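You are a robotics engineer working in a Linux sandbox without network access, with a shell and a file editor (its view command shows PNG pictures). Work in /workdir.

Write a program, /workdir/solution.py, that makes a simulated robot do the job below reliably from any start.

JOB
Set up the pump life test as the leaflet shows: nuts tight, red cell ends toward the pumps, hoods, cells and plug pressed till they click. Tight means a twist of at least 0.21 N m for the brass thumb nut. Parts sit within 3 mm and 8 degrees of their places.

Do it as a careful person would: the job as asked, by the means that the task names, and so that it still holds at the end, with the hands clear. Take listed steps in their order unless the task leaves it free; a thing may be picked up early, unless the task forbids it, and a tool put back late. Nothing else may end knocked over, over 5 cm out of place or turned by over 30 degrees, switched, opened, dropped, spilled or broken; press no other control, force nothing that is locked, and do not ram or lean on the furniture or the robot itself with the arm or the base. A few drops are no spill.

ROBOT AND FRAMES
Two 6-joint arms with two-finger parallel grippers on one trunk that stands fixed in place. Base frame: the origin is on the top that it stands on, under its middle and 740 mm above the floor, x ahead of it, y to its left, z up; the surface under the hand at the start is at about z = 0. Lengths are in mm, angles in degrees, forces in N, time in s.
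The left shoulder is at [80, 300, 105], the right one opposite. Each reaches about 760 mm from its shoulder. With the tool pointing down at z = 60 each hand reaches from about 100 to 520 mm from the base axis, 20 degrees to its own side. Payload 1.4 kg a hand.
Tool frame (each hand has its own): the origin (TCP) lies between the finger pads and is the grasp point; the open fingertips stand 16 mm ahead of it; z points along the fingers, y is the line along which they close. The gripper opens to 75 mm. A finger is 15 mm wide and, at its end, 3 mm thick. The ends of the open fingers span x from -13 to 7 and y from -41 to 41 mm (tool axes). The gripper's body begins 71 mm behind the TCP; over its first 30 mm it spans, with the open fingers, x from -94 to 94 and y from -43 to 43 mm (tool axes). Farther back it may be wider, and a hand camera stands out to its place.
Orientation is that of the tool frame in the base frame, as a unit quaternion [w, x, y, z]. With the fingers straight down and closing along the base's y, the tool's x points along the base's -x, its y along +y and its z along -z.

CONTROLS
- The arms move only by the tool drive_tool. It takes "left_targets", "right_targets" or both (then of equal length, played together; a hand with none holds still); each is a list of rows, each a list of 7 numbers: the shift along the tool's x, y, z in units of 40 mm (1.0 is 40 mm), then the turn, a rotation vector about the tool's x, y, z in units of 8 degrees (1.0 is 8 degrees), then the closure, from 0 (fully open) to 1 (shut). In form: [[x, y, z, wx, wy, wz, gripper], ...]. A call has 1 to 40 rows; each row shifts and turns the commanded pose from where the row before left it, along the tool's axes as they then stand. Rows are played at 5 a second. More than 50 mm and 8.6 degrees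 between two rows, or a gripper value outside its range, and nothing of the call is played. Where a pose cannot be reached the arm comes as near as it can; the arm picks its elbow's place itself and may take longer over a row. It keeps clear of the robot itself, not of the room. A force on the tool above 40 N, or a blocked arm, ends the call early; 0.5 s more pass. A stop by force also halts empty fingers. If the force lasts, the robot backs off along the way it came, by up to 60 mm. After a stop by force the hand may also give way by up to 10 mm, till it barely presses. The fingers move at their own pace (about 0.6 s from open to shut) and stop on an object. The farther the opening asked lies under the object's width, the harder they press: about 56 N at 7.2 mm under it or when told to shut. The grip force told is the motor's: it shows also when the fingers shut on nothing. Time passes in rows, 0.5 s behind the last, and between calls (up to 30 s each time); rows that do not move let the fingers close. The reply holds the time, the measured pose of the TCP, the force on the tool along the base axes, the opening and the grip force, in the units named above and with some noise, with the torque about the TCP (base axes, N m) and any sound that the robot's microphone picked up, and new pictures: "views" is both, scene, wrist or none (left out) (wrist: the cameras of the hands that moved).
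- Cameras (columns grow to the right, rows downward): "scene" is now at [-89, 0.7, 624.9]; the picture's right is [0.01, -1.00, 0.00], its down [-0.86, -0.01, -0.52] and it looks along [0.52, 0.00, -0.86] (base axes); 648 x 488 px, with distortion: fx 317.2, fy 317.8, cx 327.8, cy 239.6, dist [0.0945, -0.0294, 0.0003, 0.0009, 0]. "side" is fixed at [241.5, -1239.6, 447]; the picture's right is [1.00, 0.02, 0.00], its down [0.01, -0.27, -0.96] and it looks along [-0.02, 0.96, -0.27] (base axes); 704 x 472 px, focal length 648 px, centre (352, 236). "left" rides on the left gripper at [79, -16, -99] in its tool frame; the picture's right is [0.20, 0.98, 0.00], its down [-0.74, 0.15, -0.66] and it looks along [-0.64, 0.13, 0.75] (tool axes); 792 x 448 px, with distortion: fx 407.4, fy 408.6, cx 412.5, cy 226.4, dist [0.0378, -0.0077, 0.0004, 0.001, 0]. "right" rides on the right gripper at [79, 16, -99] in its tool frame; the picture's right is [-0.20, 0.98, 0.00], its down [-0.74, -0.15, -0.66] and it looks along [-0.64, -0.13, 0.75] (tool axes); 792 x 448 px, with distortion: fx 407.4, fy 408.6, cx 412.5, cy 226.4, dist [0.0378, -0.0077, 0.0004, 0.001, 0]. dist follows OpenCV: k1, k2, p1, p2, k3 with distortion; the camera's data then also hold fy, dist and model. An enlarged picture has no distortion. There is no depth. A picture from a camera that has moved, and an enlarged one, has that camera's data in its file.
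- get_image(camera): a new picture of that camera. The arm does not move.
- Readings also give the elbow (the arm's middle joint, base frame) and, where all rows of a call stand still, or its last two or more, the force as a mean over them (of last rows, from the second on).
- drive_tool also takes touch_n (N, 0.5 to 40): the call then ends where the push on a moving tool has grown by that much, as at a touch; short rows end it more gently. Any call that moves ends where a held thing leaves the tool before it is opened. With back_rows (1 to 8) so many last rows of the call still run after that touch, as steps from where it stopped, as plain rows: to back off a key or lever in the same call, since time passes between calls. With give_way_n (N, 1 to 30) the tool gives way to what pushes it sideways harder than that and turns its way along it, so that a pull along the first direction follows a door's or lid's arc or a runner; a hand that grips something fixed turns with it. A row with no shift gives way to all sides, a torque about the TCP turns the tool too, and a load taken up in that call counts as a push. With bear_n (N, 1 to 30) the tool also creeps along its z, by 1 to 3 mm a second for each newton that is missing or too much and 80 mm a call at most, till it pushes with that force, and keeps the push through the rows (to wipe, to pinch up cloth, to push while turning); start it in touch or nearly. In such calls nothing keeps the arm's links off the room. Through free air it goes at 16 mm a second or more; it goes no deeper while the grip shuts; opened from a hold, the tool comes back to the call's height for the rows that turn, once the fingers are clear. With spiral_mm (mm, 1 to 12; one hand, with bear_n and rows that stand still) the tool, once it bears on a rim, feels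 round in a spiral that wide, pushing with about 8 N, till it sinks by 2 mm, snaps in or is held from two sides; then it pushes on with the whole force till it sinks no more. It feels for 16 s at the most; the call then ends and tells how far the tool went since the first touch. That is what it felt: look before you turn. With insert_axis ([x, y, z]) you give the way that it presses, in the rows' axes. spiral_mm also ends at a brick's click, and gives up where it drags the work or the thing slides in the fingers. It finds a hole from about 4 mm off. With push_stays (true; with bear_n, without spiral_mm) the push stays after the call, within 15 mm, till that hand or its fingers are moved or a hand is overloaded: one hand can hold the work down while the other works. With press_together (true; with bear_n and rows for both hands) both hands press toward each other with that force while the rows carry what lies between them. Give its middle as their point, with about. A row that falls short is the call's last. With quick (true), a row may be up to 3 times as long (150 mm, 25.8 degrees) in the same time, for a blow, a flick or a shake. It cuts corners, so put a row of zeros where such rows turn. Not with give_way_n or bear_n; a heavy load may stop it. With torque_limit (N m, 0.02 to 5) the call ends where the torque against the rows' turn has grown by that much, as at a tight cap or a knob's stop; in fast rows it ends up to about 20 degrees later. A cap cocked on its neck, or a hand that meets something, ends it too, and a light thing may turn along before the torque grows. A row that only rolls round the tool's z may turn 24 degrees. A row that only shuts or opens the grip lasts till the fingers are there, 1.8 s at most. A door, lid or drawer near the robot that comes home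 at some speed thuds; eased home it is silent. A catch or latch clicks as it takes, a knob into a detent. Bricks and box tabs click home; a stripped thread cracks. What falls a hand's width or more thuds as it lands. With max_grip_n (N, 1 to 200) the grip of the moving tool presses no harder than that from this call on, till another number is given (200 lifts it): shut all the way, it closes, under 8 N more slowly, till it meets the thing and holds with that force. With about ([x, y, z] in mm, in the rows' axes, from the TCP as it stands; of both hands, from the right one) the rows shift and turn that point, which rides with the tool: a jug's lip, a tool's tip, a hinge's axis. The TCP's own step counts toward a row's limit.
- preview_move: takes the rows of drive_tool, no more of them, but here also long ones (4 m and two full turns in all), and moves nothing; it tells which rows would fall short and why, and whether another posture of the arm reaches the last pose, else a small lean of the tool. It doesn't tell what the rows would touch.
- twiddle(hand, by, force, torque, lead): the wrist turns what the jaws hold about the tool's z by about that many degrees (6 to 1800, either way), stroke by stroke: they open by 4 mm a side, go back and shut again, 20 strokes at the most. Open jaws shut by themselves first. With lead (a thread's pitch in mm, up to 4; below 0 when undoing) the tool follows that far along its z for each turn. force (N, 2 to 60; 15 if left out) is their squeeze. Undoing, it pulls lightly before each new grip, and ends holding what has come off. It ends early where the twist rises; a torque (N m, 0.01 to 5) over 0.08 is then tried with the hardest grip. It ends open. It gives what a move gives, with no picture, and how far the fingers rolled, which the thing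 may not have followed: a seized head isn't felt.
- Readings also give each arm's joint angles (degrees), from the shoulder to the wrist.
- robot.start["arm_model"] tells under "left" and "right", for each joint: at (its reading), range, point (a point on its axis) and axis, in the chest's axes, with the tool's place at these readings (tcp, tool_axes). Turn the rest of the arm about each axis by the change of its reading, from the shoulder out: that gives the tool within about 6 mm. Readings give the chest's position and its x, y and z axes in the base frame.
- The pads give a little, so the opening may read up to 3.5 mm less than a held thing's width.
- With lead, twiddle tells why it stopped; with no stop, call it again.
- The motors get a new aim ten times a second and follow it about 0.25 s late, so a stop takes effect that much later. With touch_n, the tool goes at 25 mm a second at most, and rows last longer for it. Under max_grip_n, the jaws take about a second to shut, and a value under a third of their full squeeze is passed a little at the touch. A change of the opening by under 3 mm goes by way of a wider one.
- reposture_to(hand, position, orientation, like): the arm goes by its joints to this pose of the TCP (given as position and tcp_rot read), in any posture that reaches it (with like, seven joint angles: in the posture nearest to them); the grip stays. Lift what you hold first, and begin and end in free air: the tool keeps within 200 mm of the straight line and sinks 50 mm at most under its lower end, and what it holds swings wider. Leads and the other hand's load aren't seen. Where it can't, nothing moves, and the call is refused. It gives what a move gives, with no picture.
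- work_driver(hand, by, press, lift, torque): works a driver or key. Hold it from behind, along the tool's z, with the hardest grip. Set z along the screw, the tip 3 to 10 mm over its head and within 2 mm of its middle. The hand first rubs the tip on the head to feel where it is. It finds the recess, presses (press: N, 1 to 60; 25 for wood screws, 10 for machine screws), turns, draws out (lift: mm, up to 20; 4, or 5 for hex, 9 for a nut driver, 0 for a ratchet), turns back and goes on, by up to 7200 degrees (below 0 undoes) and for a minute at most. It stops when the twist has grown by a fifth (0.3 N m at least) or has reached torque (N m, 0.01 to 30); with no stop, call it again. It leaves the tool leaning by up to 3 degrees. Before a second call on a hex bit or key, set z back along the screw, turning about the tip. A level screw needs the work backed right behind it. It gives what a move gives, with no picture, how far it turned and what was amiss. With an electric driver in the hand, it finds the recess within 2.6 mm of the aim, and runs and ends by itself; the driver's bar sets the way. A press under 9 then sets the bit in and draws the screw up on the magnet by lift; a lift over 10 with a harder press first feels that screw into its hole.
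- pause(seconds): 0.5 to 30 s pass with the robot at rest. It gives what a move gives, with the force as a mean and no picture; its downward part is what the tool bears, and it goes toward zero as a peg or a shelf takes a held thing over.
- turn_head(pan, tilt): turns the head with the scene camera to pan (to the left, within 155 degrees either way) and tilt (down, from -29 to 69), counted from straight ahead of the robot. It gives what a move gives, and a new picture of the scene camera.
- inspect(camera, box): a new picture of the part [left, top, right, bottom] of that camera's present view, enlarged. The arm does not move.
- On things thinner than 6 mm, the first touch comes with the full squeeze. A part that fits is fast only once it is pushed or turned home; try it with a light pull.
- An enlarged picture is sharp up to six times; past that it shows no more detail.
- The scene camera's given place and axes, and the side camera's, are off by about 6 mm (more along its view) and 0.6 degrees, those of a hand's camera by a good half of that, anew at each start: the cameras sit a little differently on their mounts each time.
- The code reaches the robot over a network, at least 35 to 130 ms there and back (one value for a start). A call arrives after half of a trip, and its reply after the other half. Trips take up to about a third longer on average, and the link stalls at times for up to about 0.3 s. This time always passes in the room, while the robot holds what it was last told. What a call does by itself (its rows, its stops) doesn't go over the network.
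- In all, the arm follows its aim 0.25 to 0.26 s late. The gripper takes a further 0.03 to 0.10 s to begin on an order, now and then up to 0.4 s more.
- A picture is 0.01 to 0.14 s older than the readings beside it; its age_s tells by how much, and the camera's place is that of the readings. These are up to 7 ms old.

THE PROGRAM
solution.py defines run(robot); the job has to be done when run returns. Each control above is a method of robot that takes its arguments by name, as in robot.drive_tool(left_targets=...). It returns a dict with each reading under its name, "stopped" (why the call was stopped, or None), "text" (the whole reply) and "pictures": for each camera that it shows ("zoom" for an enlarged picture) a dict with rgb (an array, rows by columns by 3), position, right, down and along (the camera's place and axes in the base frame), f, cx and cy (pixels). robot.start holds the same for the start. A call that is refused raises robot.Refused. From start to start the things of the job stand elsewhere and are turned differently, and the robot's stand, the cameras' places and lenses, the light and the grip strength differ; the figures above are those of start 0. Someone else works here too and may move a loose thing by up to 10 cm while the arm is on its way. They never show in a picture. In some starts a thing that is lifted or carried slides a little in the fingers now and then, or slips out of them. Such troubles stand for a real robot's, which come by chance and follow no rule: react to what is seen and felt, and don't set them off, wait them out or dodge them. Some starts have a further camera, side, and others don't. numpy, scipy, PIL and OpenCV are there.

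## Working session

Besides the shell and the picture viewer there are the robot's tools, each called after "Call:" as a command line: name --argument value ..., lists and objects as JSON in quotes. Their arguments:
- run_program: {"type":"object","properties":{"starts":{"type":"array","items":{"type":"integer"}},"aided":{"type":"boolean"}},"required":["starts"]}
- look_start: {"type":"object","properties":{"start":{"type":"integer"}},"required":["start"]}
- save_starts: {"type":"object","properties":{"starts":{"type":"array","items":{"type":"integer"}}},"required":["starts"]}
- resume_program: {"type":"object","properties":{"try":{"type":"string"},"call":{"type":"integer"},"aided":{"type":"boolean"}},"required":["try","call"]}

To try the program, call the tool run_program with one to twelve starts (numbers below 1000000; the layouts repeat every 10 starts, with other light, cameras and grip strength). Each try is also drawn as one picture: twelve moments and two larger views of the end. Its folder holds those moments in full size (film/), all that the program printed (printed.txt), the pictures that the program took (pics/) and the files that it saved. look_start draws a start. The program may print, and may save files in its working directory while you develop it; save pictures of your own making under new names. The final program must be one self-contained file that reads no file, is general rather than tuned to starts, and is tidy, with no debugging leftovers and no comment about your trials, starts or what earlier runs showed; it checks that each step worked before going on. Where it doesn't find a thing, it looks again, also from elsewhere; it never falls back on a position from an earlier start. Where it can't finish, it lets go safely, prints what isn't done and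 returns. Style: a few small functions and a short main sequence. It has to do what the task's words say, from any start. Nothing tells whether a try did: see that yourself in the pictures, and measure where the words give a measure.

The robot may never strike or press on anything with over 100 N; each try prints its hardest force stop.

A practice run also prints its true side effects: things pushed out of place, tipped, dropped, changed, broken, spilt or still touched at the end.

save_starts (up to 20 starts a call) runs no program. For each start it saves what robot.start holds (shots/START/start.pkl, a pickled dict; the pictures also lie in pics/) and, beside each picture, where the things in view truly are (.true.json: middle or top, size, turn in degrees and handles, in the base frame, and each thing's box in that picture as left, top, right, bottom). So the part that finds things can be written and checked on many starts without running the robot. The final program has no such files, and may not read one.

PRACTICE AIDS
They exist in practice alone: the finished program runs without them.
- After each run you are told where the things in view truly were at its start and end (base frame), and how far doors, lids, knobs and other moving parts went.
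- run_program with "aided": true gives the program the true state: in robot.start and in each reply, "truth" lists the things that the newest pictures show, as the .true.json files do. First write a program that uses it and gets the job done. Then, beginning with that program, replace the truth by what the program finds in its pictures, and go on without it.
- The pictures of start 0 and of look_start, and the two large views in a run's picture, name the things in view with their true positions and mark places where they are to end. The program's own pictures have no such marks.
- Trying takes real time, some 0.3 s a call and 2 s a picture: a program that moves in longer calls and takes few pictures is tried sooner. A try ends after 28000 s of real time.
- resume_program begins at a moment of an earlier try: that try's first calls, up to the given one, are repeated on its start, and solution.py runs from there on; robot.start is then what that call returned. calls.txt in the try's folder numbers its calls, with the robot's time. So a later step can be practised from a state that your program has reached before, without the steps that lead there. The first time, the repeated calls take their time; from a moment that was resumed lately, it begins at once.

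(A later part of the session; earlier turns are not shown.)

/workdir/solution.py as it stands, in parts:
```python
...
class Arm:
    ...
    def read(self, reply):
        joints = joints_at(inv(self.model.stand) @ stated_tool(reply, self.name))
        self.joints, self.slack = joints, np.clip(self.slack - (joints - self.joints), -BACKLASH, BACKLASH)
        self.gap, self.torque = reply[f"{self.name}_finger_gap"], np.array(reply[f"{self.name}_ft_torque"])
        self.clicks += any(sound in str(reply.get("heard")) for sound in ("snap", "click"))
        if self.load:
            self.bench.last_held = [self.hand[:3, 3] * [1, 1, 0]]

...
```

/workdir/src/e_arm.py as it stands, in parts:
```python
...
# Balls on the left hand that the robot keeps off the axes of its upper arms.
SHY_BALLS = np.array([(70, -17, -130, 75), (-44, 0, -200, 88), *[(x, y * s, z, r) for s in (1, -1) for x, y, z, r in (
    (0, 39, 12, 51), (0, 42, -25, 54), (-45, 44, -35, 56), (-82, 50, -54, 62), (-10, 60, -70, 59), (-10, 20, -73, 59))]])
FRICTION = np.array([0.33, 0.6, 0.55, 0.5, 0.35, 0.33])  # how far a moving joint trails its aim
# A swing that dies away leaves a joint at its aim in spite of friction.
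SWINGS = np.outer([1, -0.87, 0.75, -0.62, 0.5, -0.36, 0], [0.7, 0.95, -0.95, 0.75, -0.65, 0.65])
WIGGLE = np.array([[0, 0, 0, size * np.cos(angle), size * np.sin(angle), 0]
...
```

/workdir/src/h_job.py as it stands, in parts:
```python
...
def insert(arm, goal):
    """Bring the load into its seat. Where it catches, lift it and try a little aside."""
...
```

```bash
cd /workdir && sed -n 900,1330p solution.py
```

```text
        return view

    def sight_fixture(self, view, widely=False):
        self.placed(view)
        rolls, depths, reach = ((-8, -4, 0, 4, 8), (-12, 0, 12), 80) if widely else ((0,), (0,), 25)
        guesses = [view.pose @ pose(UP * depth, turn(UP * roll)) @ inv(view.pose) @ self.bench.fixture
                   for roll in rolls for depth in depths]
        fits = [Fit(view, guess, FIXTURE, [20, 20, 20, 4, 4, 4], reach) for guess in guesses]
        return max((fit for fit in fits if fit.support > 0.58 and fit.count > 250),
                   key=lambda fit: fit.support, default=None)

    def check_drift(self, view):
        """Correct the hand's pose by what the picture shows of the fixture."""
        load = [(self.hand @ self.hold, self.load.kind.pieces)] if self.load else []
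        fit = Fit(view, self.bench.fixture, self.bench.assembly, [1.5, 1.5, 1, 0.2, 0.2, 0.3], 8, load)
        if fit.support > 0.45 and fit.count > 80:
            self.drift = self.bench.fixture @ inv(fit.pose) @ self.drift
            self.placed(view)

    def check_hold(self, view):
        """See how the load sits in the fingers: as it did, sunk, or slid and turned along their faces."""
        kind, hand = self.load.kind, self.hand
        steady = [1.5, 0.5, 1.5, 1.5, 3, 1.5] if self.load.stray else [0.7, 0.5, 0.3, 0.2, 0.5, 0.3]
        fits = []
        for deviations, sinking, reach in ((steady, 0, 5), (steady, 5, 30), ([4, 0.5, 4, 0.3, 6, 0.5], 0, 30)):
            axes = np.c_[np.kron(np.eye(2), hand[:3, :3]) * deviations, np.eye(6)[2] * sinking]
            fits.append(Fit(view, hand @ self.hold, kind.pieces, axes @ axes.T, reach))
        fit = fits[np.argmax([fit.support - handicap for fit, handicap in zip(fits, (0, 0.12, 0.27))])]
        if fit.support > 0.3:
            self.hold = inv(hand) @ fit.pose

    def viewpoint(self, point, yaw, lean, height):
        """The posture, if any, that shows a point: fingers in that attitude, at that height or as low as is safe."""
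        axes = attitude(yaw, lean)
        eye, sight = axes @ self.model.mount[:3, 3], axes @ [-0.47, 0.1 * self.side, 0.88]
        for z in np.arange(height, height + 140, 20):
            posture = self.above(pose(point - sight * (point[2] - z - eye[2]) / sight[2] - eye, axes), 0)
            if posture is not None and self.room([posture], self.opening, self.bench.solids()).min() > 10:
                return posture
        return None

    def look_from(self, posture):
        self.travel(posture)
        self.play([self.aim])
        return self.look()

    def calibrate(self):
        """Look at the fixture from several postures and work out the arm's errors."""
        views, fits = [], []
        for y, yaw, lean, height in ((70, 10, 0, 130), (90, 75, 20, 135), (60, 95, 0, 135), (0, 50, 25, 130),
                                     (-40, 35, 5, 130), (-30, -10, 15, 110), (40, -30, 10, 110), (50, 20, 25, 70)):
            posture = self.viewpoint(apply(self.bench.fixture, [0, y * self.side, 12]), -yaw * self.side, lean, height)
            if posture is None:
                continue
            try:
                views.append(self.look_from(posture))
            except Failed:
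                continue
            fit = (fits and self.sight_fixture(views[-1])) or self.sight_fixture(views[-1], widely=True)
            if fit:
                fits.append(fit)
                self.model.solve(self.bench.fixture, fits)
        fits = [fit for fit in map(self.sight_fixture, views) if fit]
        if len(fits) < 4:
            raise Failed(f"the {self.name} hand's camera does not find the fixture")
        self.balance = colour_balance(fits)
        blend = copy.copy(views[0])
        blend.rgb, blend.pose, blend.blockers = np.mean([view.rgb for view in views], 0), self.model.mount, []
        tips, _, roots = finger_pieces(self.gap)
        fingers = max((Fit(blend, pose(blend.pose[:3, 2] * depth), tips + roots, [6, 6, 6, 0.3, 0.3, 0.3], 45)
                       for depth in (-6, 0, 6)), key=lambda fit: fit.support)
        self.model.solve(self.bench.fixture, fits, fingers if fingers.support > 0.6 else None)

    def park(self):
        posture = PARKED * [self.side, 1, 1, 1, 1, 1]
        if abs(self.aim - posture).max() > 3:
            self.travel(posture)
            self.opening = 0 if self.load else 50
            self.swing_out(posture)
        self.verdicts = {}


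# ---------------------------------------------------------------- the bench

def blobs(view, mask, height, least, most):
    """The patches of a mask with an area in that range, as level poses with x along their length."""
    mask = cv2.morphologyEx(mask.astype(np.uint8) * view.valid, cv2.MORPH_OPEN, np.ones((2, 2), np.uint8))
    _, labels, stats, middles = cv2.connectedComponentsWithStats(mask)
    depths = apply(inv(view.pose), view.at_height(middles, height))[:, 2]
    areas = stats[:, cv2.CC_STAT_AREA] * (depths / view.f) ** 2
    for label in np.flatnonzero((depths > 0) & (least < areas) & (areas < most)):
        points = view.at_height(np.argwhere(labels == label)[:, ::-1], height)
        length = np.linalg.eigh(np.cov(points[:, :2].T))[1][:, 1]
        yield pose(points.mean(0), turn(UP * bearing(length)))


def fit_part(view, kind, guess, doubt, blockers=(), depth=0.05):
    """Fit an upright part that is within doubt mm of a guess, and within depth mm of its height."""
    reach = doubt * view.f / norm(view.pose[:3, 3] - guess[:3, 3])
    return Fit(view, guess, kind.pieces, [doubt, doubt, depth, 0.05, 0.05, 0.05 if kind.round else 5], reach, blockers)


def sightings(view, kind):
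    """Fits of the parts of a kind that rest in view."""
    height, least, most = kind.patch
    guesses = []
    for mask in kind.masks(*cv2.split(view.rgb)):
        for blob in blobs(view, mask, kind.rests[0] + height, least, most):
            if all(norm(blob[:2, 3] - guess[:2, 3]) > 4 for guess in guesses):
                guesses += [spun(level(blob, kind.rests[0]), yaw) for yaw in ((0, 180) if kind is CELL else [0])]
    fits = [fit_part(view, kind, guess, 14) for guess in guesses]
    return [fit for fit in fits if fit.support > 0.67]


def stray_sightings(view, kind, solids, known):
    """Fits of parts of a kind that lie anyhow among the solids, but for those at the known poses."""
    _, least, most = kind.patch
    fits, seen = [], []
    for mask, floor in itertools.product(kind.masks(*cv2.split(view.rgb)), (20, 60, 105)):
        for blob in blobs(view, mask, floor, least / 3, most * 1.5):
            place = blob[:3, 3]
            support = distances(np.array([[*place, 10]]), solids)[0]
            if -16 < support < 25 and all(norm(place - other) > 8 for other in seen):
                seen.append(place)
                reach = 16 * view.f / norm(view.pose[:3, 3] - place)
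                fits += [Fit(view, guess, kind.pieces, [12, 12, 8, 10, 10, 12], reach, solids)
                         for guess in kind.falls(raised(blob, -5))]
    fits = [fit for fit in fits if fit.support > 0.6 and lies_free(kind, fit.pose, solids, 12)
            and fit.count > max(20, 0.45 * len(outline(view, fit.pose, kind.pieces)[0]))
            and all(view.apart(kind.middle(fit.pose), kind.middle(frame)) > 7 for frame in known)]
    return sorted(fits, key=lambda fit: -fit.merit)


def follow(views, kind, guess, spread, solids):
    """Fits of a part in those of the views that show it, each beginning where the last one ended."""
    for view in views:
        fit = Fit(view, guess, kind.pieces, spread, 30, solids)
        if fit.support > 0.5 and fit.count > 15:
            guess, spread = fit.pose, fit.spread()
            yield fit


def agreed_pose(series, support):
    """The outcome of the best series of two fits or more, of which one has that support, or None."""
    series = [fits for fits in series if len(fits) > 1 and max(fit.support for fit in fits) > support]
    return max(series, key=lambda fits: sum(fit.merit for fit in fits))[-1].pose if series else None


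def resting_pose(views, kind, guess, spread, solids):
    """How a part near a guess lies, judged by views from several sides, or None if they show none."""
    fits = list(follow(views, kind, guess, spread, solids))
    if fits:
        guess, spread = fits[-1].pose, fits[-1].spread()
    length = guess[:3, 2 if kind.round else 0]
    guesses = kind.falls(pose(kind.middle(guess), turn(UP * bearing(length))))
    spread = spread + np.diag([3, 3, 3, 10, 10, 12]) ** 2
    series = [fits, *(list(follow(views, kind, guess, spread, solids)) for guess in guesses)]
    return agreed_pose([fits for fits in series if fits and lies_free(kind, fits[-1].pose, solids, 9)], 0.65)


def pose_in_seat(views, kind, seat, solids):
    """How a part has got into a seat, straight or askew, or None if the views show none there."""
    guesses = [seat, *(nudged(seat, np.r_[UP * tilt / 4, turn(UP * yaw) @ [tilt, 0, 0]])
                       for tilt in (20, 42) for yaw in range(0, 360, 30))]
    return agreed_pose([list(follow(views, kind, guess, [3, 3, 4, 6, 6, 3], solids)) for guess in guesses], 0.55)


def lies_free(kind, frame, solids, gap):
    """Whether a part at that pose would be within a gap of the table or the solids, and not sunk in them."""
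    points = apply(frame, np.r_[kind.bulk, (kind.bulk + kind.bulk.mean(0)) / 2])
    return -3.5 < distances(np.c_[points, np.zeros(len(points))], solids).min() < gap


def colour_balance(fits):
    """Gains that make the fixture's plate a medium grey."""
    spots = box((-50, -30, -10, 70), (-100, -50, 0, 50, 100), [12])
    seen = []
    for fit in fits:
        points = apply(fit.pose, spots)
        pixels = fit.view.project(points)
        free = fit.view.shows(pixels)
        for frame, pieces in [(fit.pose, FIXTURE), *fit.view.blockers]:
            free &= ~hidden(fit.view.pose[:3, 3], points, frame, pieces)
        seen += list(fit.view.colours(pixels[None])[0][free])
    return 120 / np.median(seen, 0)


class Bench:
    """What stands where on the table, and the head camera that watches it."""

    def __init__(self, robot):
        self.robot = robot
        self.overview = View(robot.start["pictures"]["scene"])
        self.balance, self.correction = 1.0, np.eye(4)
        self.fixture = None
        self.assembly = list(FIXTURE)  # with the parts that are seated on it
        self.parts = []  # the loose ones
        self.trays, self.first_places = [], []
        self.upset = set()  # the kinds of which a part may have fallen
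        self.last_held = []  # the place over which a hand last had a part
        self.open_seats = {kind: list(kind.seats) for kind in KINDS}

    def solids(self, without=None):
        return [(pose(), ROBOT), *self.trays, *self.things(without)]

    def things(self, without=None):
        return [(self.fixture, [LEAFLET, *self.assembly]),
                *[(part.pose, part.kind.pieces) for part in self.parts if part is not without]]

    def loose(self, kind):
        return [part for part in self.parts if part.kind is kind]

    def known(self, kind):
        """The poses of the seated and the loose parts of a kind."""
        filled = kind.seats[:len(kind.seats) - len(self.open_seats[kind])]
        return [self.fixture @ seat for seat in filled] + [part.pose for part in self.loose(kind)]

    def lacks(self, kind):
        return len(self.loose(kind)) < len(self.open_seats[kind])

    def next_seat(self, kind):
        return self.fixture @ self.open_seats[kind][0]

    def fill_seat(self, kind):
        seat = self.open_seats[kind].pop(0)
        self.assembly += [Piece(apply(seat, piece.points), piece.cue, piece.faces is not None) for piece in kind.pieces]

    def look(self, middle, radius):
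        """An enlarged picture of the head camera round a point."""
        pixels = self.overview.project(apply(inv(self.correction), lathe([(radius, 0)]) + middle))
        low, high = np.maximum(pixels.min(0), 0), np.minimum(pixels.max(0), self.overview.size)
        reply = self.robot.inspect(camera="scene", box=[int(v) for v in (*low, *high)])
        view = View(reply["pictures"]["zoom"], self.balance)
        view.pose = self.correction @ view.stated
        return view

    def fit_fixture(self, view):
        """The best match of the fixture to any four red terminals in a row."""
        reds = np.array([blob[:3, 3] for blob in blobs(view, PLUG.masks(*cv2.split(view.rgb))[0], 26, 120, 700)])
        fits = []
        for left, right in itertools.permutations(reds, 2):
            four = np.linspace(left, right, 4)
            if (left[1] > right[1] and abs(norm(left - right) - 150) < 12
                    and norm(four[:, None] - reds, axis=2).min(1).max() < 6):
                guess = pose(four.mean(0), turn(UP * (bearing(left - right) - 90))) @ pose([5, 0, -26])
                fits.append(Fit(view, guess, FIXTURE, [15, 15, 15, 1.5, 1.5, 2], 15))
        return max((fit for fit in fits if fit.support > 0.45), key=lambda fit: fit.support, default=None)

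    def find_fixture(self):
        """Find the fixture, and by it the error in the head camera's place."""
        for pan in (0, 10, -10):
            if pan:
                self.overview = View(self.robot.turn_head(pan=pan, tilt=56)["pictures"]["scene"])
            rough = self.fit_fixture(self.look([300, 10 * pan, 0], 270))
            fit = rough and self.fit_fixture(self.look(rough.pose[:3, 3], 170))
            if fit:
                self.fixture = level(fit.pose)
                self.correction = self.fixture @ inv(fit.pose)
                self.balance = colour_balance([fit])
                return
        raise Failed("the fixture was not found")

    def survey(self):
        """Find the upright loose parts anew. Gives the pictures."""
        views = [self.look(middle, 260) for middle in ([400, 0, 0], [290, 200, 0], [290, -200, 0])]
        self.parts = []
        self.enter(views)
        return views

    def note_layout(self):
        """Remember where the parts stand, and the trays under them, which are square to the fixture."""
        self.first_places = [part.pose[:3, 3] for part in self.parts]
        self.trays = [(pose(level(part.pose)[:3, 3], self.fixture[:3, :3]), part.kind.tray)
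                      for part in self.parts if part.kind.tray]

    def enter(self, views):
        """Add the loose parts in these pictures that are not yet known."""
        for kind in KINDS:
            fits = [fit for view in views if self.open_seats[kind] for fit in sightings(view, kind)]
            for fit in sorted(fits, key=lambda fit: -fit.count * fit.support):
                middle = np.r_[fit.pose[:2, 3], 0, 0] + [[0, 0, 6, 0], [0, 0, fit.pose[2, 3] + 3, 0]]
                if distances(middle, [(pose(), ROBOT), *self.things()], -50).min() > 4:
                    self.parts.append(Part(kind, level(fit.pose, kind.rests[0])))

    def refind(self, view, part, doubt):
        """Correct a part's pose by a close picture of it, unless other things hide it."""
        kind, others = part.kind, self.things(part)
        if len(outline(view, part.pose, kind.pieces, others)[0]) < 25:
            return
        if part.stray:
            fit = Fit(view, part.pose, kind.pieces, [1.5, 1.5, 0.5, 1, 1, 2], 15, others + self.trays)
        else:
            ray = part.pose[:3, 3] - self.overview.pose[:3, 3]
            axes = np.c_[np.diag([1, 1, 0.3, 0.05, 0.05, 3]), np.r_[ray / norm(ray) * doubt, 0, 0, 0]]
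            rough = Fit(view, part.pose, kind.pieces, axes @ axes.T, 2.7 * doubt, others).pose
            height = min(kind.rests, key=lambda rest: abs(rest - rough[2, 3]))
            guess = level(pose(view.at_height(view.project(rough[:3, 3]), height), rough[:3, :3]), height)
            fit = fit_part(view, kind, guess, 3, others)
        if fit.support < 0.38 or fit.count < 15:
            raise Failed(f"the {kind.name} is no longer where it was")
        part.pose = fit.pose


# ---------------------------------------------------------------- planning

HOVER = 8  # the gap left under the fingers or the load before they go down


@dataclass
class Move:
    """An arm takes a part with a grasp and brings it to a goal."""
    cost: float
    arm: Arm = None
    part: Part = None
    grasp: np.ndarray = None
    goal: np.ndarray = None
    final: bool = True  # whether the goal is the part's seat


def cheapest(moves):
    return min(moves, key=lambda move: move.cost, default=Move(np.inf))


def headroom(kind):
    """How far above its grasp the open hand is clear of a part."""
    return kind.height - kind.tips + HOVER


def best_move(arm, part, start, goal, leans, depth):
    """The easiest way for an arm to bring a part from start to goal in one grasp."""
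    kind, solids = part.kind, arm.bench.solids(part)
    yaws = np.arange(-180, 180, 15 if kind.round else 180)
    best = Move(np.inf)
    for rank, lean in enumerate(leans):
        if best.cost < 1 + rank / 2:
            break
        grasps = [kind.grasp(yaw, lean) for yaw in yaws]
        taking = arm.strain([start @ grasp for grasp in grasps], headroom(kind), kind.width + 8, solids)
        if np.isinf(taking.min()):
            continue
        leaving = arm.strain([goal @ grasp for grasp in grasps], depth + HOVER, kind.width + 5, solids)
        while True:
            first, second = [np.argmin(taking + leaving)] * 2 if kind is CELL else (taking.argmin(), leaving.argmin())
            cost = taking[first] + leaving[second] + rank / 2
            if cost >= best.cost:
                break
            if not arm.may_reach(start @ grasps[first], headroom(kind)):
                taking[first] = np.inf
            elif not arm.may_reach(goal @ grasps[second], depth + HOVER):
                leaving[second] = np.inf
            else:
                best = Move(cost, arm, part, grasps[first], spun(goal, yaws[second] - yaws[first]))
    return best


def free_spots(bench, part, radius=35):
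    """Places on the table, the roomiest first, where a part can be put down to be gripped anew."""
    grid = box(range(120, 330, 15), range(-300, 301, 15), [8])
    room = distances(np.c_[grid, np.full(len(grid), radius)], bench.solids(part), -100)
    spots = []
    for index in np.argsort(norm(grid - [220, 0, 0], axis=1) / 30 - room):
        if room[index] > 0 and all(norm(grid[index] - spot) > 90 for spot in spots):
            spots.append(grid[index])
    return spots[:6]


def rests_for(kind, grasp, spots, tilt):
    """The poses on these spots in which a part, held with that grasp, has that tilt."""
    axis = grasp[2, :3]
    upright = np.degrees(np.arctan2(-axis[0], -axis[2]))
    return [kind.resting(attitude(yaw, upright - np.copysign(tilt, upright)) @ grasp[:3, :3].T, spot)
            for spot in spots for yaw in range(-180, 180, 30)]


def usual_move(arms, parts):
    """The easiest move of an upright part to its seat, else to a spot from which it can get there."""
    bench, kind = arms[0].bench, parts[0].kind

    def to_seat(part, start):
        leans = kind.leans[:1] if kind.thread else kind.leans
        return cheapest(best_move(arm, part, start, bench.next_seat(kind), leans, kind.depth) for arm in arms)

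    best = cheapest(to_seat(part, part.pose) for part in parts)
    if best.cost < 5 or kind is BAR:
        return best
    for part in parts:
        for spot, yaw in itertools.product(free_spots(bench, part), range(0, 360, 360 if kind.round else 30)):
            rest = kind.resting(turn(UP * yaw), spot)
            onward = to_seat(part, rest).cost + 1
            if onward < best.cost:
                move = cheapest(best_move(arm, part, part.pose, rest, kind.leans, 10) for arm in arms)
                best = cheapest([best, replace(move, cost=move.cost + onward, final=False)])
    return best


def toppled_grasps(kind, frame):
    """Grasps across a round part that stands on its head or lies, then also skewed away from a neighbour."""
    yaws, rolls = ((0, 180), (0, 12, -12, 23, -23)) if tilt_of(frame) < 165 else (range(0, 360, 30), [0])
    leans, places = (0, 15, -15, 30, -30, 38, 46, -36), np.arange(kind.tips + 5, 5, -12)
    for yaw, roll, lean, along in itertools.product(yaws, rolls, leans, places):
        axes = turn(frame[:3, 2] * roll) @ attitude(bearing(frame[:3, 2]) + yaw, lean)
        skew = 4 * axes[2, 1]
        yield inv(frame) @ pose(apply(frame, UP * along) - axes @ (PAD + [0, skew, abs(skew)]), axes)


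def turning_moves(arm, part, start, tilt):
    """All moves by which an arm can bring a toppled part from start to rest at that tilt."""
    kind, bench = part.kind, arm.bench
    solids, spots = bench.solids(part), free_spots(bench, part, max(35, kind.height * 0.7))
    grasps = [grasp for grasp in toppled_grasps(kind, start) if abs(180 - tilt_of(grasp) - tilt) < 62]
    taking = arm.strain([start @ grasp for grasp in grasps], headroom(kind), kind.width + 8, solids)
    taking += [6 * abs((start @ grasp)[2, 1]) for grasp in grasps]
    seats = [] if tilt or kind.thread else [spun(bench.next_seat(kind), yaw) for yaw in range(0, 360, 15)]
    for index in taking.argsort()[:min(8, np.isfinite(taking).sum())]:
        grasp = grasps[index]
        for goals, depth, final in ((seats, kind.depth, True), (rests_for(kind, grasp, spots, tilt), 10, False)):
            leaving = arm.strain([goal @ grasp for goal in goals], depth + HOVER, kind.width + 5, solids)
            yield from (Move(taking[index] + cost + 5 * (not final), arm, part, grasp, goal, final)
                        for goal, cost in zip(goals, leaving) if cost < np.inf)


def righting_move(arms, part, start, tilts=(0, 12, 90, 102, 180)):
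    """The move that sets a toppled part up, else lays it so that further moves can."""
    for index, tilt in enumerate(tilts):
        moves = sorted((move for arm in arms for move in turning_moves(arm, part, start, tilt)),
                       key=lambda move: move.cost)
        for move in moves[:25]:
            if (move.arm.may_reach(start @ move.grasp, headroom(part.kind))
                    and move.arm.may_reach(move.goal @ move.grasp, 10 + HOVER)
                    and (tilt < max(45, tilt_of(start) - 45)
                         or righting_move(arms, part, move.goal, tilts[:index // 2 * 2]).arm)):
```

```bash
cd /workdir && sed -n 1330,1750p solution.py
```

```text
                         or righting_move(arms, part, move.goal, tilts[:index // 2 * 2]).arm)):
                return move
    return Move(np.inf)


def clearing_move(arms, parts):
    """The move that takes a loose neighbour, the nearest that can be gripped, away from these parts."""
    bench = arms[0].bench
    apart = {other: min(norm((other.pose - part.pose)[:2, 3]) for part in parts) for other in bench.parts
             if other not in parts and not other.stray and other.kind is not BAR}
    for other in sorted(apart, key=apart.get):
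        rests = [other.kind.resting(other.pose[:3, :3], spot) for spot in free_spots(bench, other, 50)]
        move = cheapest(best_move(arm, other, other.pose, rest, other.kind.leans, 10)
                        for rest in rests for arm in arms if apart[other] < 90)
        if move.arm:
            return replace(move, final=False)
    return Move(np.inf)


def next_move(arms, bench, kind):
    """The best move with a loose part of a kind. Fallen ones go first, unless they are hard to get at."""
    in_seat = [part for part in bench.loose(kind) if norm((part.pose - bench.next_seat(kind))[:2, 3]) < 15]
    parts = in_seat or bench.loose(kind)
    if not parts:
        raise Failed(f"no loose {kind.name} was found")
    waiting = [part for part in parts if not part.stray]
    for caution in (1.4, 0.4):
        for arm in arms:
            arm.caution = caution
        best = cheapest(righting_move(arms, part, part.pose) if kind.round and tilt_of(part.pose) > 25
                        else usual_move(arms, [part]) for part in parts if part.stray)
        if waiting and best.cost > 15:
            best = cheapest([best, usual_move(arms, waiting)])
        if best.arm:
            return best
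    best = clearing_move(arms, parts)
    if best.arm:
        return best
    raise Failed(f"no {kind.name} can be gripped")


# ---------------------------------------------------------------- handling

def best_opening(arm, part, hand):
    """The opening that keeps the fingers farthest from a part and from its neighbours."""
    gaps = part.kind.width + np.arange(7, 17, 3)
    return min(gaps, key=lambda gap: arm.strain([hand], 0, gap, arm.bench.solids())[0])


def grip(arm, part, hand):
    """Close the fingers on a part. Where they meet its tray go a little higher, where nothing, lower."""
    opening = best_opening(arm, part, hand)
    for attempt in range(3):
        arm.set_fingers(opening)
        if attempt == 0:
            arm.settle(raised(hand, headroom(part.kind)), along=5)
            arm.glide(raised(hand, 1))
        arm.settle(hand)
        arm.set_fingers(0, 40)
        excess = arm.gap + 1 - part.kind.width
        if abs(excess) < 2:
            arm.bench.parts.remove(part)
            arm.load, arm.hold = part, inv(arm.hand) @ part.pose
            arm.hold[1, 3] = 0
            return
        hand = raised(hand, 1.8 * np.sign(excess))
    raise Failed(f"the fingers missed the {part.kind.name}")


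def take(arm, part, grasp):
    """Look where the part is now, and grip it."""
    for doubt in (12, 4, 4):
        over = raised(part.pose @ grasp, headroom(part.kind))
        arm.opening = best_opening(arm, part, part.pose @ grasp)
        arm.reach(arm.model.joints(over))
        arm.bench.refind(arm.look(), part, doubt)
        shift = norm((part.pose @ grasp - over)[:2, 3])
        if shift > 15:
            raise Failed(f"the {part.kind.name} has been moved")
        if shift < 4:
            break
    grip(arm, part, part.pose @ grasp)


def lift(arm):
    start, part = arm.hand, arm.load
    for height in (18, 28):
        arm.glide(raised(start, height))
        if arm.hand[2, 3] > start[2, 3] + 6:
            return
    arm.load = None
    arm.bench.parts.append(part)
    raise Failed(f"the {part.kind.name} does not come up")


def line_up(arm, goal):
    """Bring the load near a pose, and see where it and the fixture truly are."""
    arm.reach(arm.model.joints(goal @ inv(arm.hold)))
    for _ in range(3):
        view = arm.look()
        arm.check_drift(view)
        arm.check_hold(view)
        miss = change_to(goal, arm.hand @ arm.hold)
        if norm(miss[:2]) < 3.5 and norm(miss[3:]) < 1.5:
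            return
        arm.glide(goal @ inv(arm.hold))
        arm.swing_out(arm.joints_for(goal @ inv(arm.hold)))
    if norm(change_to(goal, arm.hand @ arm.hold)[:3]) > 6:
        raise Failed(f"the {arm.load.kind.name} has run into something")


def press(arm, goal, till_click=False):
    """Push the load down, ever harder, till it is home. Tells whether it got there."""
    hand, foot = goal @ inv(arm.hold), arm.hold[:3, 3]
    if arm.hand[2, 3] > hand[2, 3] + 2:
        arm.glide(hand, 4)
    for force in (5, 9, 13, 17, 22) if till_click else (5, 9, 13):
        arm.push(hand, foot, [force - 2, force, force])
        above = arm.hand[2, 3] - hand[2, 3]
        home = arm.clicks and above < 5 if till_click else above < 2.5
        if home:
            break
    if force > 5:
        arm.push(hand, foot, [4])
    return home


def insert(arm, goal):
    """Bring the load into its seat. Where it catches, lift it and try a little aside."""
    kind = arm.load.kind
    rise = kind.depth + HOVER - kind.mouth
    for attempt in range(14):
        if attempt % 2 == 0:
            line_up(arm, raised(goal, kind.depth + HOVER))
        hand = raised(goal, kind.mouth) @ inv(arm.hold)
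        to_wrist = bearing(apply(hand, WRIST) - goal[:3, 3])  # a touch bends the hand the other way
        aside = [0.5, 0, 0] + turn(UP * attempt * 137) @ [0.5 * attempt ** 0.5 * (attempt > 1), 0, 0]
        hand = pose(turn(UP * to_wrist) @ aside) @ hand
        arm.clicks = 0
        sunk = arm.dip(hand, apply(arm.hold, kind.marks), rise - 1, 8)
        if (sunk > 2.2 or arm.clicks) and press(arm, raised(goal, kind.thread), kind.clicks):
            return
        arm.glide(raised(hand, rise), 6)
    raise Failed(f"the {kind.name} does not go into its place")


def release(arm, opening):
    """Open the fingers without pulling at what they hold."""
    arm.load = None
    arm.move([arm.joints])
    arm.set_fingers(opening)


def let_go(arm, kind):
    hand = arm.hand
    release(arm, kind.width + 9)
    arm.glide(raised(hand, headroom(kind)))


def put_down(arm, spot):
    part = arm.load
    line_up(arm, raised(spot, 10 + HOVER))
    if not press(arm, spot):
        raise Failed(f"something is in the way of the {part.kind.name}")
    part.pose = spot
    arm.bench.parts.append(part)
    let_go(arm, part.kind)


# ---------------------------------------------------------------- nuts

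TIGHT = 0.48  # N m as the motors tell it: the 0.21 asked for, the joints' friction and a margin
RUNNING_GRIP = 30  # light enough to slip before the thread is harmed


def yaw_round(arm, goal):
    return bearing((inv(goal) @ arm.hand)[:3, 1]) - 90


def wind(arm, goal, yaws, push=0, **options):
    """Turn the hand round a nut's axis through these yaws. Tells whether the nut stopped it."""
    postures = [arm.joints_for(raised(goal, 2) @ NUT.grasp(yaw, 0)) for yaw in yaws]
    stop = arm.play(arm.aims([joints + lead_for(joints, PAD, -UP * push) for joints in postures]),
                    quick=True, **options)
    if stop and "torque" not in stop and "left the tool" not in stop:
        raise Failed(f"the {arm.name} arm was stopped: {stop}")
    return bool(stop)


def stroke_yaws(arm, goal):
    """The yaws round a nut that the wrist allows, clockwise, and the index of the present one."""
    now = yaw_round(arm, goal)
    yaws = np.array([yaw for yaw in now - arm.joints[5] + np.arange(132, -133, -11)
                     if leeway(arm.joints_for(goal @ NUT.grasp(yaw, 0))) > 3])
    if len(yaws) < 6:
        raise Failed(f"the {arm.name} wrist cannot turn the nut")
    return yaws, np.argmin(abs(yaws - now))


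def regrip(arm, goal, share, force):
    """Let go of the nut and grip it anew, at that share of a stroke."""
    release(arm, NUT.width + 11)
    yaws, now = stroke_yaws(arm, goal)
    first = int(share * len(yaws))
    wind(arm, goal, np.linspace(yaws[now], yaws[first], 2 + abs(now - first) // 2))
    arm.settle(raised(goal, 2) @ NUT.grasp(yaws[first], 0), across=2.5, along=2)
    arm.set_fingers(0, force)
    if abs(arm.gap - NUT.width) > 4:
        raise Failed("the nut is not on its stud")


def tighten(arm, goal):
    """Turn the nut in small steps with a hard grip. Tells whether the twist came well over the one asked."""
    regrip(arm, goal, 0.35, 200)
    start = yaw_round(arm, goal)
    for angle in range(3, 70, 3):
        if wind(arm, goal, [start - angle] * 4):
            break
        if arm.torque[2] > TIGHT:
            return True
    return False


def screw(arm, goal):
    """Run the nut down its stud till it meets the bar, then tighten it."""
    arm.set_fingers(0, RUNNING_GRIP)
    for stroke in range(22):
        yaws, now = stroke_yaws(arm, goal)
        met = wind(arm, goal, yaws[now:], push=3, torque_limit=0.15)
        if (met or arm.torque[2] > 0.3 or stroke > 13) and tighten(arm, goal):
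            return
        regrip(arm, goal, 0, RUNNING_GRIP)
    raise Failed("the nut does not get tight")


# ---------------------------------------------------------------- the job

def seat(arm, goal):
    """Bring the gripped part home, let go, and see that it stays there."""
    kind, bench = arm.load.kind, arm.bench
    if kind.thread and norm((arm.load.pose - goal)[:2, 3]) < 5:
        goal = level(arm.load.pose, goal[2, 3])
    else:
        lift(arm)
        insert(arm, goal)
    if kind.thread:
        screw(arm, goal)
    let_go(arm, kind)
    view = arm.look()
    arm.check_drift(view)
    fit = fit_part(view, kind, goal, 1, bench.things(), depth=5)
    if fit.support < 0.3 or fit.pose[2, 3] > goal[2, 3] + 4.5:
        bench.parts.append(Part(kind, goal))
        raise Failed(f"the {kind.name} is not seen to sit in its place")
    bench.fill_seat(kind)


def carry_out(move):
    arm = move.arm
    arm.tried.append(move.part.pose @ move.grasp)
    take(arm, move.part, move.grasp)
    arm.tried.append(move.goal @ move.grasp)
    try:
        if move.final:
            seat(arm, move.goal)
            arm.tried.clear()
        else:
            lift(arm)
            put_down(arm, move.goal)
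    except Failed:
        arm.bench.upset.add(move.part.kind)
        raise
    arm.park()


def back_off(arm):
    """Open the fingers unless they carry a part, and raise the hand a little."""
    if not arm.load and arm.opening == 0:
        release(arm, arm.gap + 12)
    for _ in range(3):
        posture = arm.above(arm.hand, 30)
        if arm.hand[2, 3] > 130 or posture is None:
            return
        arm.glide(arm.model.tool(posture))
        if effort(arm.joints, posture) < 0.5:
            break
        arm.aim = arm.joints
    arm.swing_out(arm.joints)


def set_aside(arm):
    """Put the load, if there is one, down wherever that is easiest."""
    part, bench = arm.load, arm.bench
    if not part:
        return
    grasp = inv(arm.hold)
    tilt = 90 if tilt_of(grasp) < 118 else 0
    rests = [part.pose] if part.kind is BAR else rests_for(part.kind, grasp, free_spots(bench, part), tilt)
    best = rests[arm.strain([rest @ grasp for rest in rests], 20, part.kind.width + 5, bench.solids()).argmin()]
    arm.tried.append(best @ grasp)
    put_down(arm, best)


def withdraw(arm):
    """After a failed step: get the hand free and empty, and park it."""
    for step in (back_off, set_aside, set_aside, Arm.park, set_aside, Arm.park):
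        try:
            step(arm)
        except (Failed, arm.robot.Refused) as trouble:
            print(f"While withdrawing, {trouble}.")


def look_round(arms, point, turns):
    """Pictures of a point from these directions, or others, by the nearer hand unless it is at that arm's foot."""
    near, far = arms[::1 if point[1] > 0 else -1]
    own = [(near, far, yaw, 0) for yaw in (*turns, -80, 80, -108, 108)]
    across = [(far, near, yaw, 30) for yaw in (*turns, -28, 28)]
    options = own + across if norm(off_foot(pose(point))) > 170 else across + own
    wanted = len(turns)
    for arm, other, yaw, lean in options:
        posture = arm.viewpoint(point, bearing(point - arm.model.foot[:3, 3]) + yaw, lean, point[2] + 70)
        if wanted and posture is not None:
            other.park()
            with contextlib.suppress(Failed):
                view = arm.look_from(posture)
                arm.check_drift(view)
                wanted -= 1
                yield view


def examine(arms, part, spread):
    """Look at a part from three sides to see how it lies. Tells whether it is there."""
    kind, bench = part.kind, arms[0].bench
    views = list(look_round(arms, kind.middle(part.pose), (-55, 0, 55)))
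    frame = resting_pose(views, kind, part.pose, spread, bench.trays + bench.things(part))
    if frame is not None:
        part.lie(frame)
    return frame is not None


def find_fallen(kind, arms, bench, overviews):
    """Look for the missing parts of a kind in the next seat, near where one was last held, then all over."""
    goal = bench.next_seat(kind)
    frame = pose_in_seat(list(look_round(arms, goal[:3, 3], (-30, 0, 30))), kind, goal, bench.things())
    if frame is not None:
        bench.parts.append(Part(kind, frame))
        bench.parts[-1].lie(frame)
    places = [*bench.last_held, *box((190, 370), (-220, 0, 220), [0])]
    views = itertools.chain(overviews, (view for place in places for view in look_round(arms, place, (-40, 40))))
    examined = []
    while bench.lacks(kind) and (view := next(views, None)):
        limit = len(examined) + 3
        for fit in stray_sightings(view, kind, bench.trays + bench.things(), bench.known(kind)):
            middle = kind.middle(fit.pose)
            if bench.lacks(kind) and len(examined) < limit and all(norm(middle - other) > 12 for other in examined):
                examined.append(middle)
                bench.parts.append(Part(kind, fit.pose))
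                if not examine(arms, bench.parts[-1], fit.spread()):
                    bench.parts.pop()


def search(kind, arms, bench):
    """Find the loose parts, and of this kind also those that may have fallen."""
    overviews = bench.survey()
    for part in bench.loose(kind):
        if kind in bench.upset and all(norm(part.pose[:3, 3] - place) > 8 for place in bench.first_places):
            examine(arms, part, np.eye(6) * 16)
    if bench.lacks(kind):
        find_fallen(kind, arms, bench, overviews)
    for arm in arms:
        arm.park()


def fit_all(kind, arms, bench):
    """Seat all parts of a kind. After a failed step, clear the hands and begin anew with a look."""
    failures = 0
    for _ in range(24):
        try:
            search(kind, arms, bench)
            move = next_move(arms, bench, kind)
            carry_out(move)
        except (Failed, bench.robot.Refused) as trouble:
            for arm in arms:
                withdraw(arm)
            failures += 1
            if failures > 7:
                raise
            print(f"Trying again, as {trouble}.")
        if not bench.open_seats[kind]:
            return
    raise Failed(f"a {kind.name} cannot be brought to its place")


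def prepare(robot, bench):
    """Clear the head camera's view, find the fixture and the parts, and calibrate the arms."""
    arms = [Arm(robot, bench, name) for name in ("left", "right")]
    for arm in arms:
        rising = [arm.above(arm.hand, height) for height in (15, 30, 50, 70)]
        arm.move(paced([arm.aim, *rising, PARKED * [arm.side, 1, 1, 1, 1, 1]]))
    bench.find_fixture()
    bench.survey()
    bench.note_layout()
    for arm in arms:
        arm.calibrate()
        arm.park()
    return arms


def run(robot):
    bench = Bench(robot)
    try:
        arms = prepare(robot, bench)
        for kind in KINDS:
            fit_all(kind, arms, bench)
        print("The pump life test is set up.")
    except (Failed, robot.Refused) as trouble:
        left = ", ".join(f"{len(seats)} {kind.name}" for kind, seats in bench.open_seats.items() if seats)
        print(f"Stopped, as {trouble}. Not fitted: {left}.")
```

```bash
cd /workdir && awk 'length>120{print FILENAME": "FNR": "length}' solution.py; python3 - <<'E'
import ast,collections,re
s=open('solution.py').read(); t=ast.parse(s)
names=collections.Counter(re.findall(r'[A-Za-z_]\w*',s))
for n in ast.walk(t):
    if isinstance(n,(ast.FunctionDef,ast.ClassDef)) and names[n.name]<2: print('unused def',n.name)
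    if isinstance(n,ast.FunctionDef):
        st={x.id for x in ast.walk(n) if isinstance(x,ast.Name) and isinstance(x.ctx,ast.Store)}|{a.arg for a in n.args.args}
        ld={x.id for x in ast.walk(n) if isinstance(x,ast.Name) and isinstance(x.ctx,ast.Load)}
        for u in st-ld-{'_','self'}: print('unused',n.name,u)
for n in t.body:
    if isinstance(n,ast.Assign):
        for x in ast.walk(n.targets[0]):
            if isinstance(x,ast.Name) and names[x.id]<2: print('unused const',x.id)
attrs=collections.Counter(x.attr for x in ast.walk(t) if isinstance(x,ast.Attribute) and isinstance(x.ctx,ast.Load))
for x in ast.walk(t):
    if isinstance(x,ast.Attribute) and isinstance(x.ctx,ast.Store) and not attrs[x.attr]: print('unused attr',x.attr)
E
grep -n "#DEV" src/*.py | wc -l; cat src/dev_log.py
```

```text
solution.py: 578: 121
unused def __post_init__
40
import pickle, time, traceback
np.set_printoptions(precision=2, suppress=True, linewidth=250)
_LOG = open('log.txt', 'w'); _VIEWS = open('views.pkl', 'wb'); _S = dict(calls=0, t=0, t0=time.time())
def note(*a):
    print('[%d %.0fs %.0fr]' % (_S['calls'], _S['t'], time.time() - _S['t0']), *[round(float(x), 2) if isinstance(x, (float, np.floating)) else x for x in a], file=_LOG, flush=True)
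def note_reply(arm, r):
    _S['t'] = r.get('time_s', 0)
    extra = {k: v for k, v in r.items() if not k.startswith(('left_', 'right_', 'chest', 'head', 'time_s', 'text', 'pictures', 'arm_model', 'truth')) and 'joints allow' not in k and v is not None}
    if extra: note('   REPLY', extra, 'F', arm.force, 'M', arm.torque, 'gap', arm.gap)
    elif norm(arm.force) > 16: note('   force', arm.force)
_PENDING = []
def flush_views():
    for n, v, e in _PENDING: pickle.dump(dict(call=n, pose=v.pose, stated=v.stated, **e), _VIEWS)
    _VIEWS.flush(); _PENDING.clear()
def note_view(view, o):
    flush_views(); b = getattr(o, 'bench', o); view.call = _S['calls']
    _PENDING.append((_S['calls'], view, dict(balance=o.balance, name=getattr(o, 'name', 'zoom'), gap=getattr(o, 'gap', None), mount=o.model.mount if hasattr(o, 'model') else None, fixture=getattr(b, 'fixture', None), seats={k.name: len(v) for k, v in b.open_seats.items()},
        hold=getattr(o, 'hold', None), load=o.load.kind.name if getattr(o, 'load', None) else None, parts=[(p.kind.name, p.pose) for p in getattr(b, 'parts', [])])))
class _Counting:
    def __init__(s, r): s._r = r; s.start = r.start; s.Refused = r.Refused
    def __getattr__(s, n):
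        f = getattr(s._r, n)
        def g(**k):
            _S['calls'] += 1
            return f(**k)
        return g
_run = run
def run(robot):
    try: _run(_Counting(robot))
    except Exception: note('CRASH', traceback.format_exc())
    finally: flush_views(); note('END')
_STATES = {}
def old_bracket(side): return pose([78.9, -16.4 * side, -100.15], Rotation.from_matrix([[0.2028 * side, -0.7388, -0.6426], [0.9792, 0.153 * side, 0.1332 * side], [0, -0.6563, 0.7545]]).as_matrix())
def checkpoint(arms, bench):
    ov = bench.overview
    _STATES[_S['calls']] = dict(ov=dict(f=ov.f, centre=ov.centre, size=ov.size, pose=ov.pose, stated=ov.stated), b={k: getattr(bench, k) for k in ('balance', 'correction', 'fixture', 'last_held')}, trays=[(p, len(t)) for p, t in bench.trays],
        parts=[(p.kind.name, p.pose) for p in bench.parts], filled={k.name: len(k.seats) - len(bench.open_seats[k]) for k in KINDS},
        arms=[dict(errors=a.model.errors, bracket=a.model.bracket, a={k: getattr(a, k) for k in ('balance', 'drift', 'opening', 'aim', 'slack')}) for a in arms])
    pickle.dump(_STATES, open('states.pkl', 'wb'))
if 'STATE' in globals():
    _run0 = _run
    def _run(robot):
        st = dict(robot.start); st['pictures'] = dict.fromkeys(('scene', 'left', 'right'), dict(f=1, cx=1, cy=1, rgb=np.zeros((9, 9, 3), np.uint8), right=[1, 0, 0], down=[0, 1, 0], along=[0, 0, 1], position=[0, 0, 0]))
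        if 'left_position' not in st: st.update({k: v for k, v in robot.pause(seconds=0.5).items() if k != 'pictures'})
        robot.start = st; _run0(robot)
    def prepare(robot, bench):
        import base64
        call, s = pickle.loads(base64.b64decode(STATE)); _S['calls'] += call
        vars(bench.overview).update(s['ov']); vars(bench).update(s['b']); K = {k.name: k for k in KINDS}
        bench.trays = [(p, PUMP.tray if n == 2 else BAR.tray) for p, n in s.get('trays', [(bench.fixture @ pose([160, 0, 0]), 3)] + [(bench.fixture @ pose([x, y, 0]), 2) for x in (80, 140) for y in (220, 280)])]
        for n, c in s['filled'].items():
            for _ in range(c): bench.fill_seat(K[n])
        arms = [Arm(robot, bench, name) for name in ("left", "right")]
        for a, d in zip(arms, s['arms']): a.model.bracket = d.get('bracket', old_bracket(a.side)); a.model.adopt(d['errors']); vars(a).update(d['a'])
        return arms
```

```bash
cd /workdir && python3 - <<'E'
import sys
sys.path.insert(0,'tools'); from ed import sub
sub('e_arm.py','''SHY_BALLS = np.array([(70, -17, -130, 75), (-44, 0, -200, 88), *[(x, y * s, z, r) for s in (1, -1) for x, y, z, r in (
    (0, 39, 12, 51), (0, 42, -25, 54), (-45, 44, -35, 56), (-82, 50, -54, 62), (-10, 60, -70, 59), (-10, 20, -73, 59))]])
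''','''SHY_BALLS = np.array([(70, -17, -130, 75), (-44, 0, -200, 88),
                      *[(x, y * side, z, radius) for side in (1, -1) for x, y, z, radius in (
                          (0, 39, 12, 51), (0, 42, -25, 54), (-45, 44, -35, 56),
                          (-82, 50, -54, 62), (-10, 60, -70, 59), (-10, 20, -73, 59))]])
''')
E
python3 tools/build.py
```

```text
1844 lines
```

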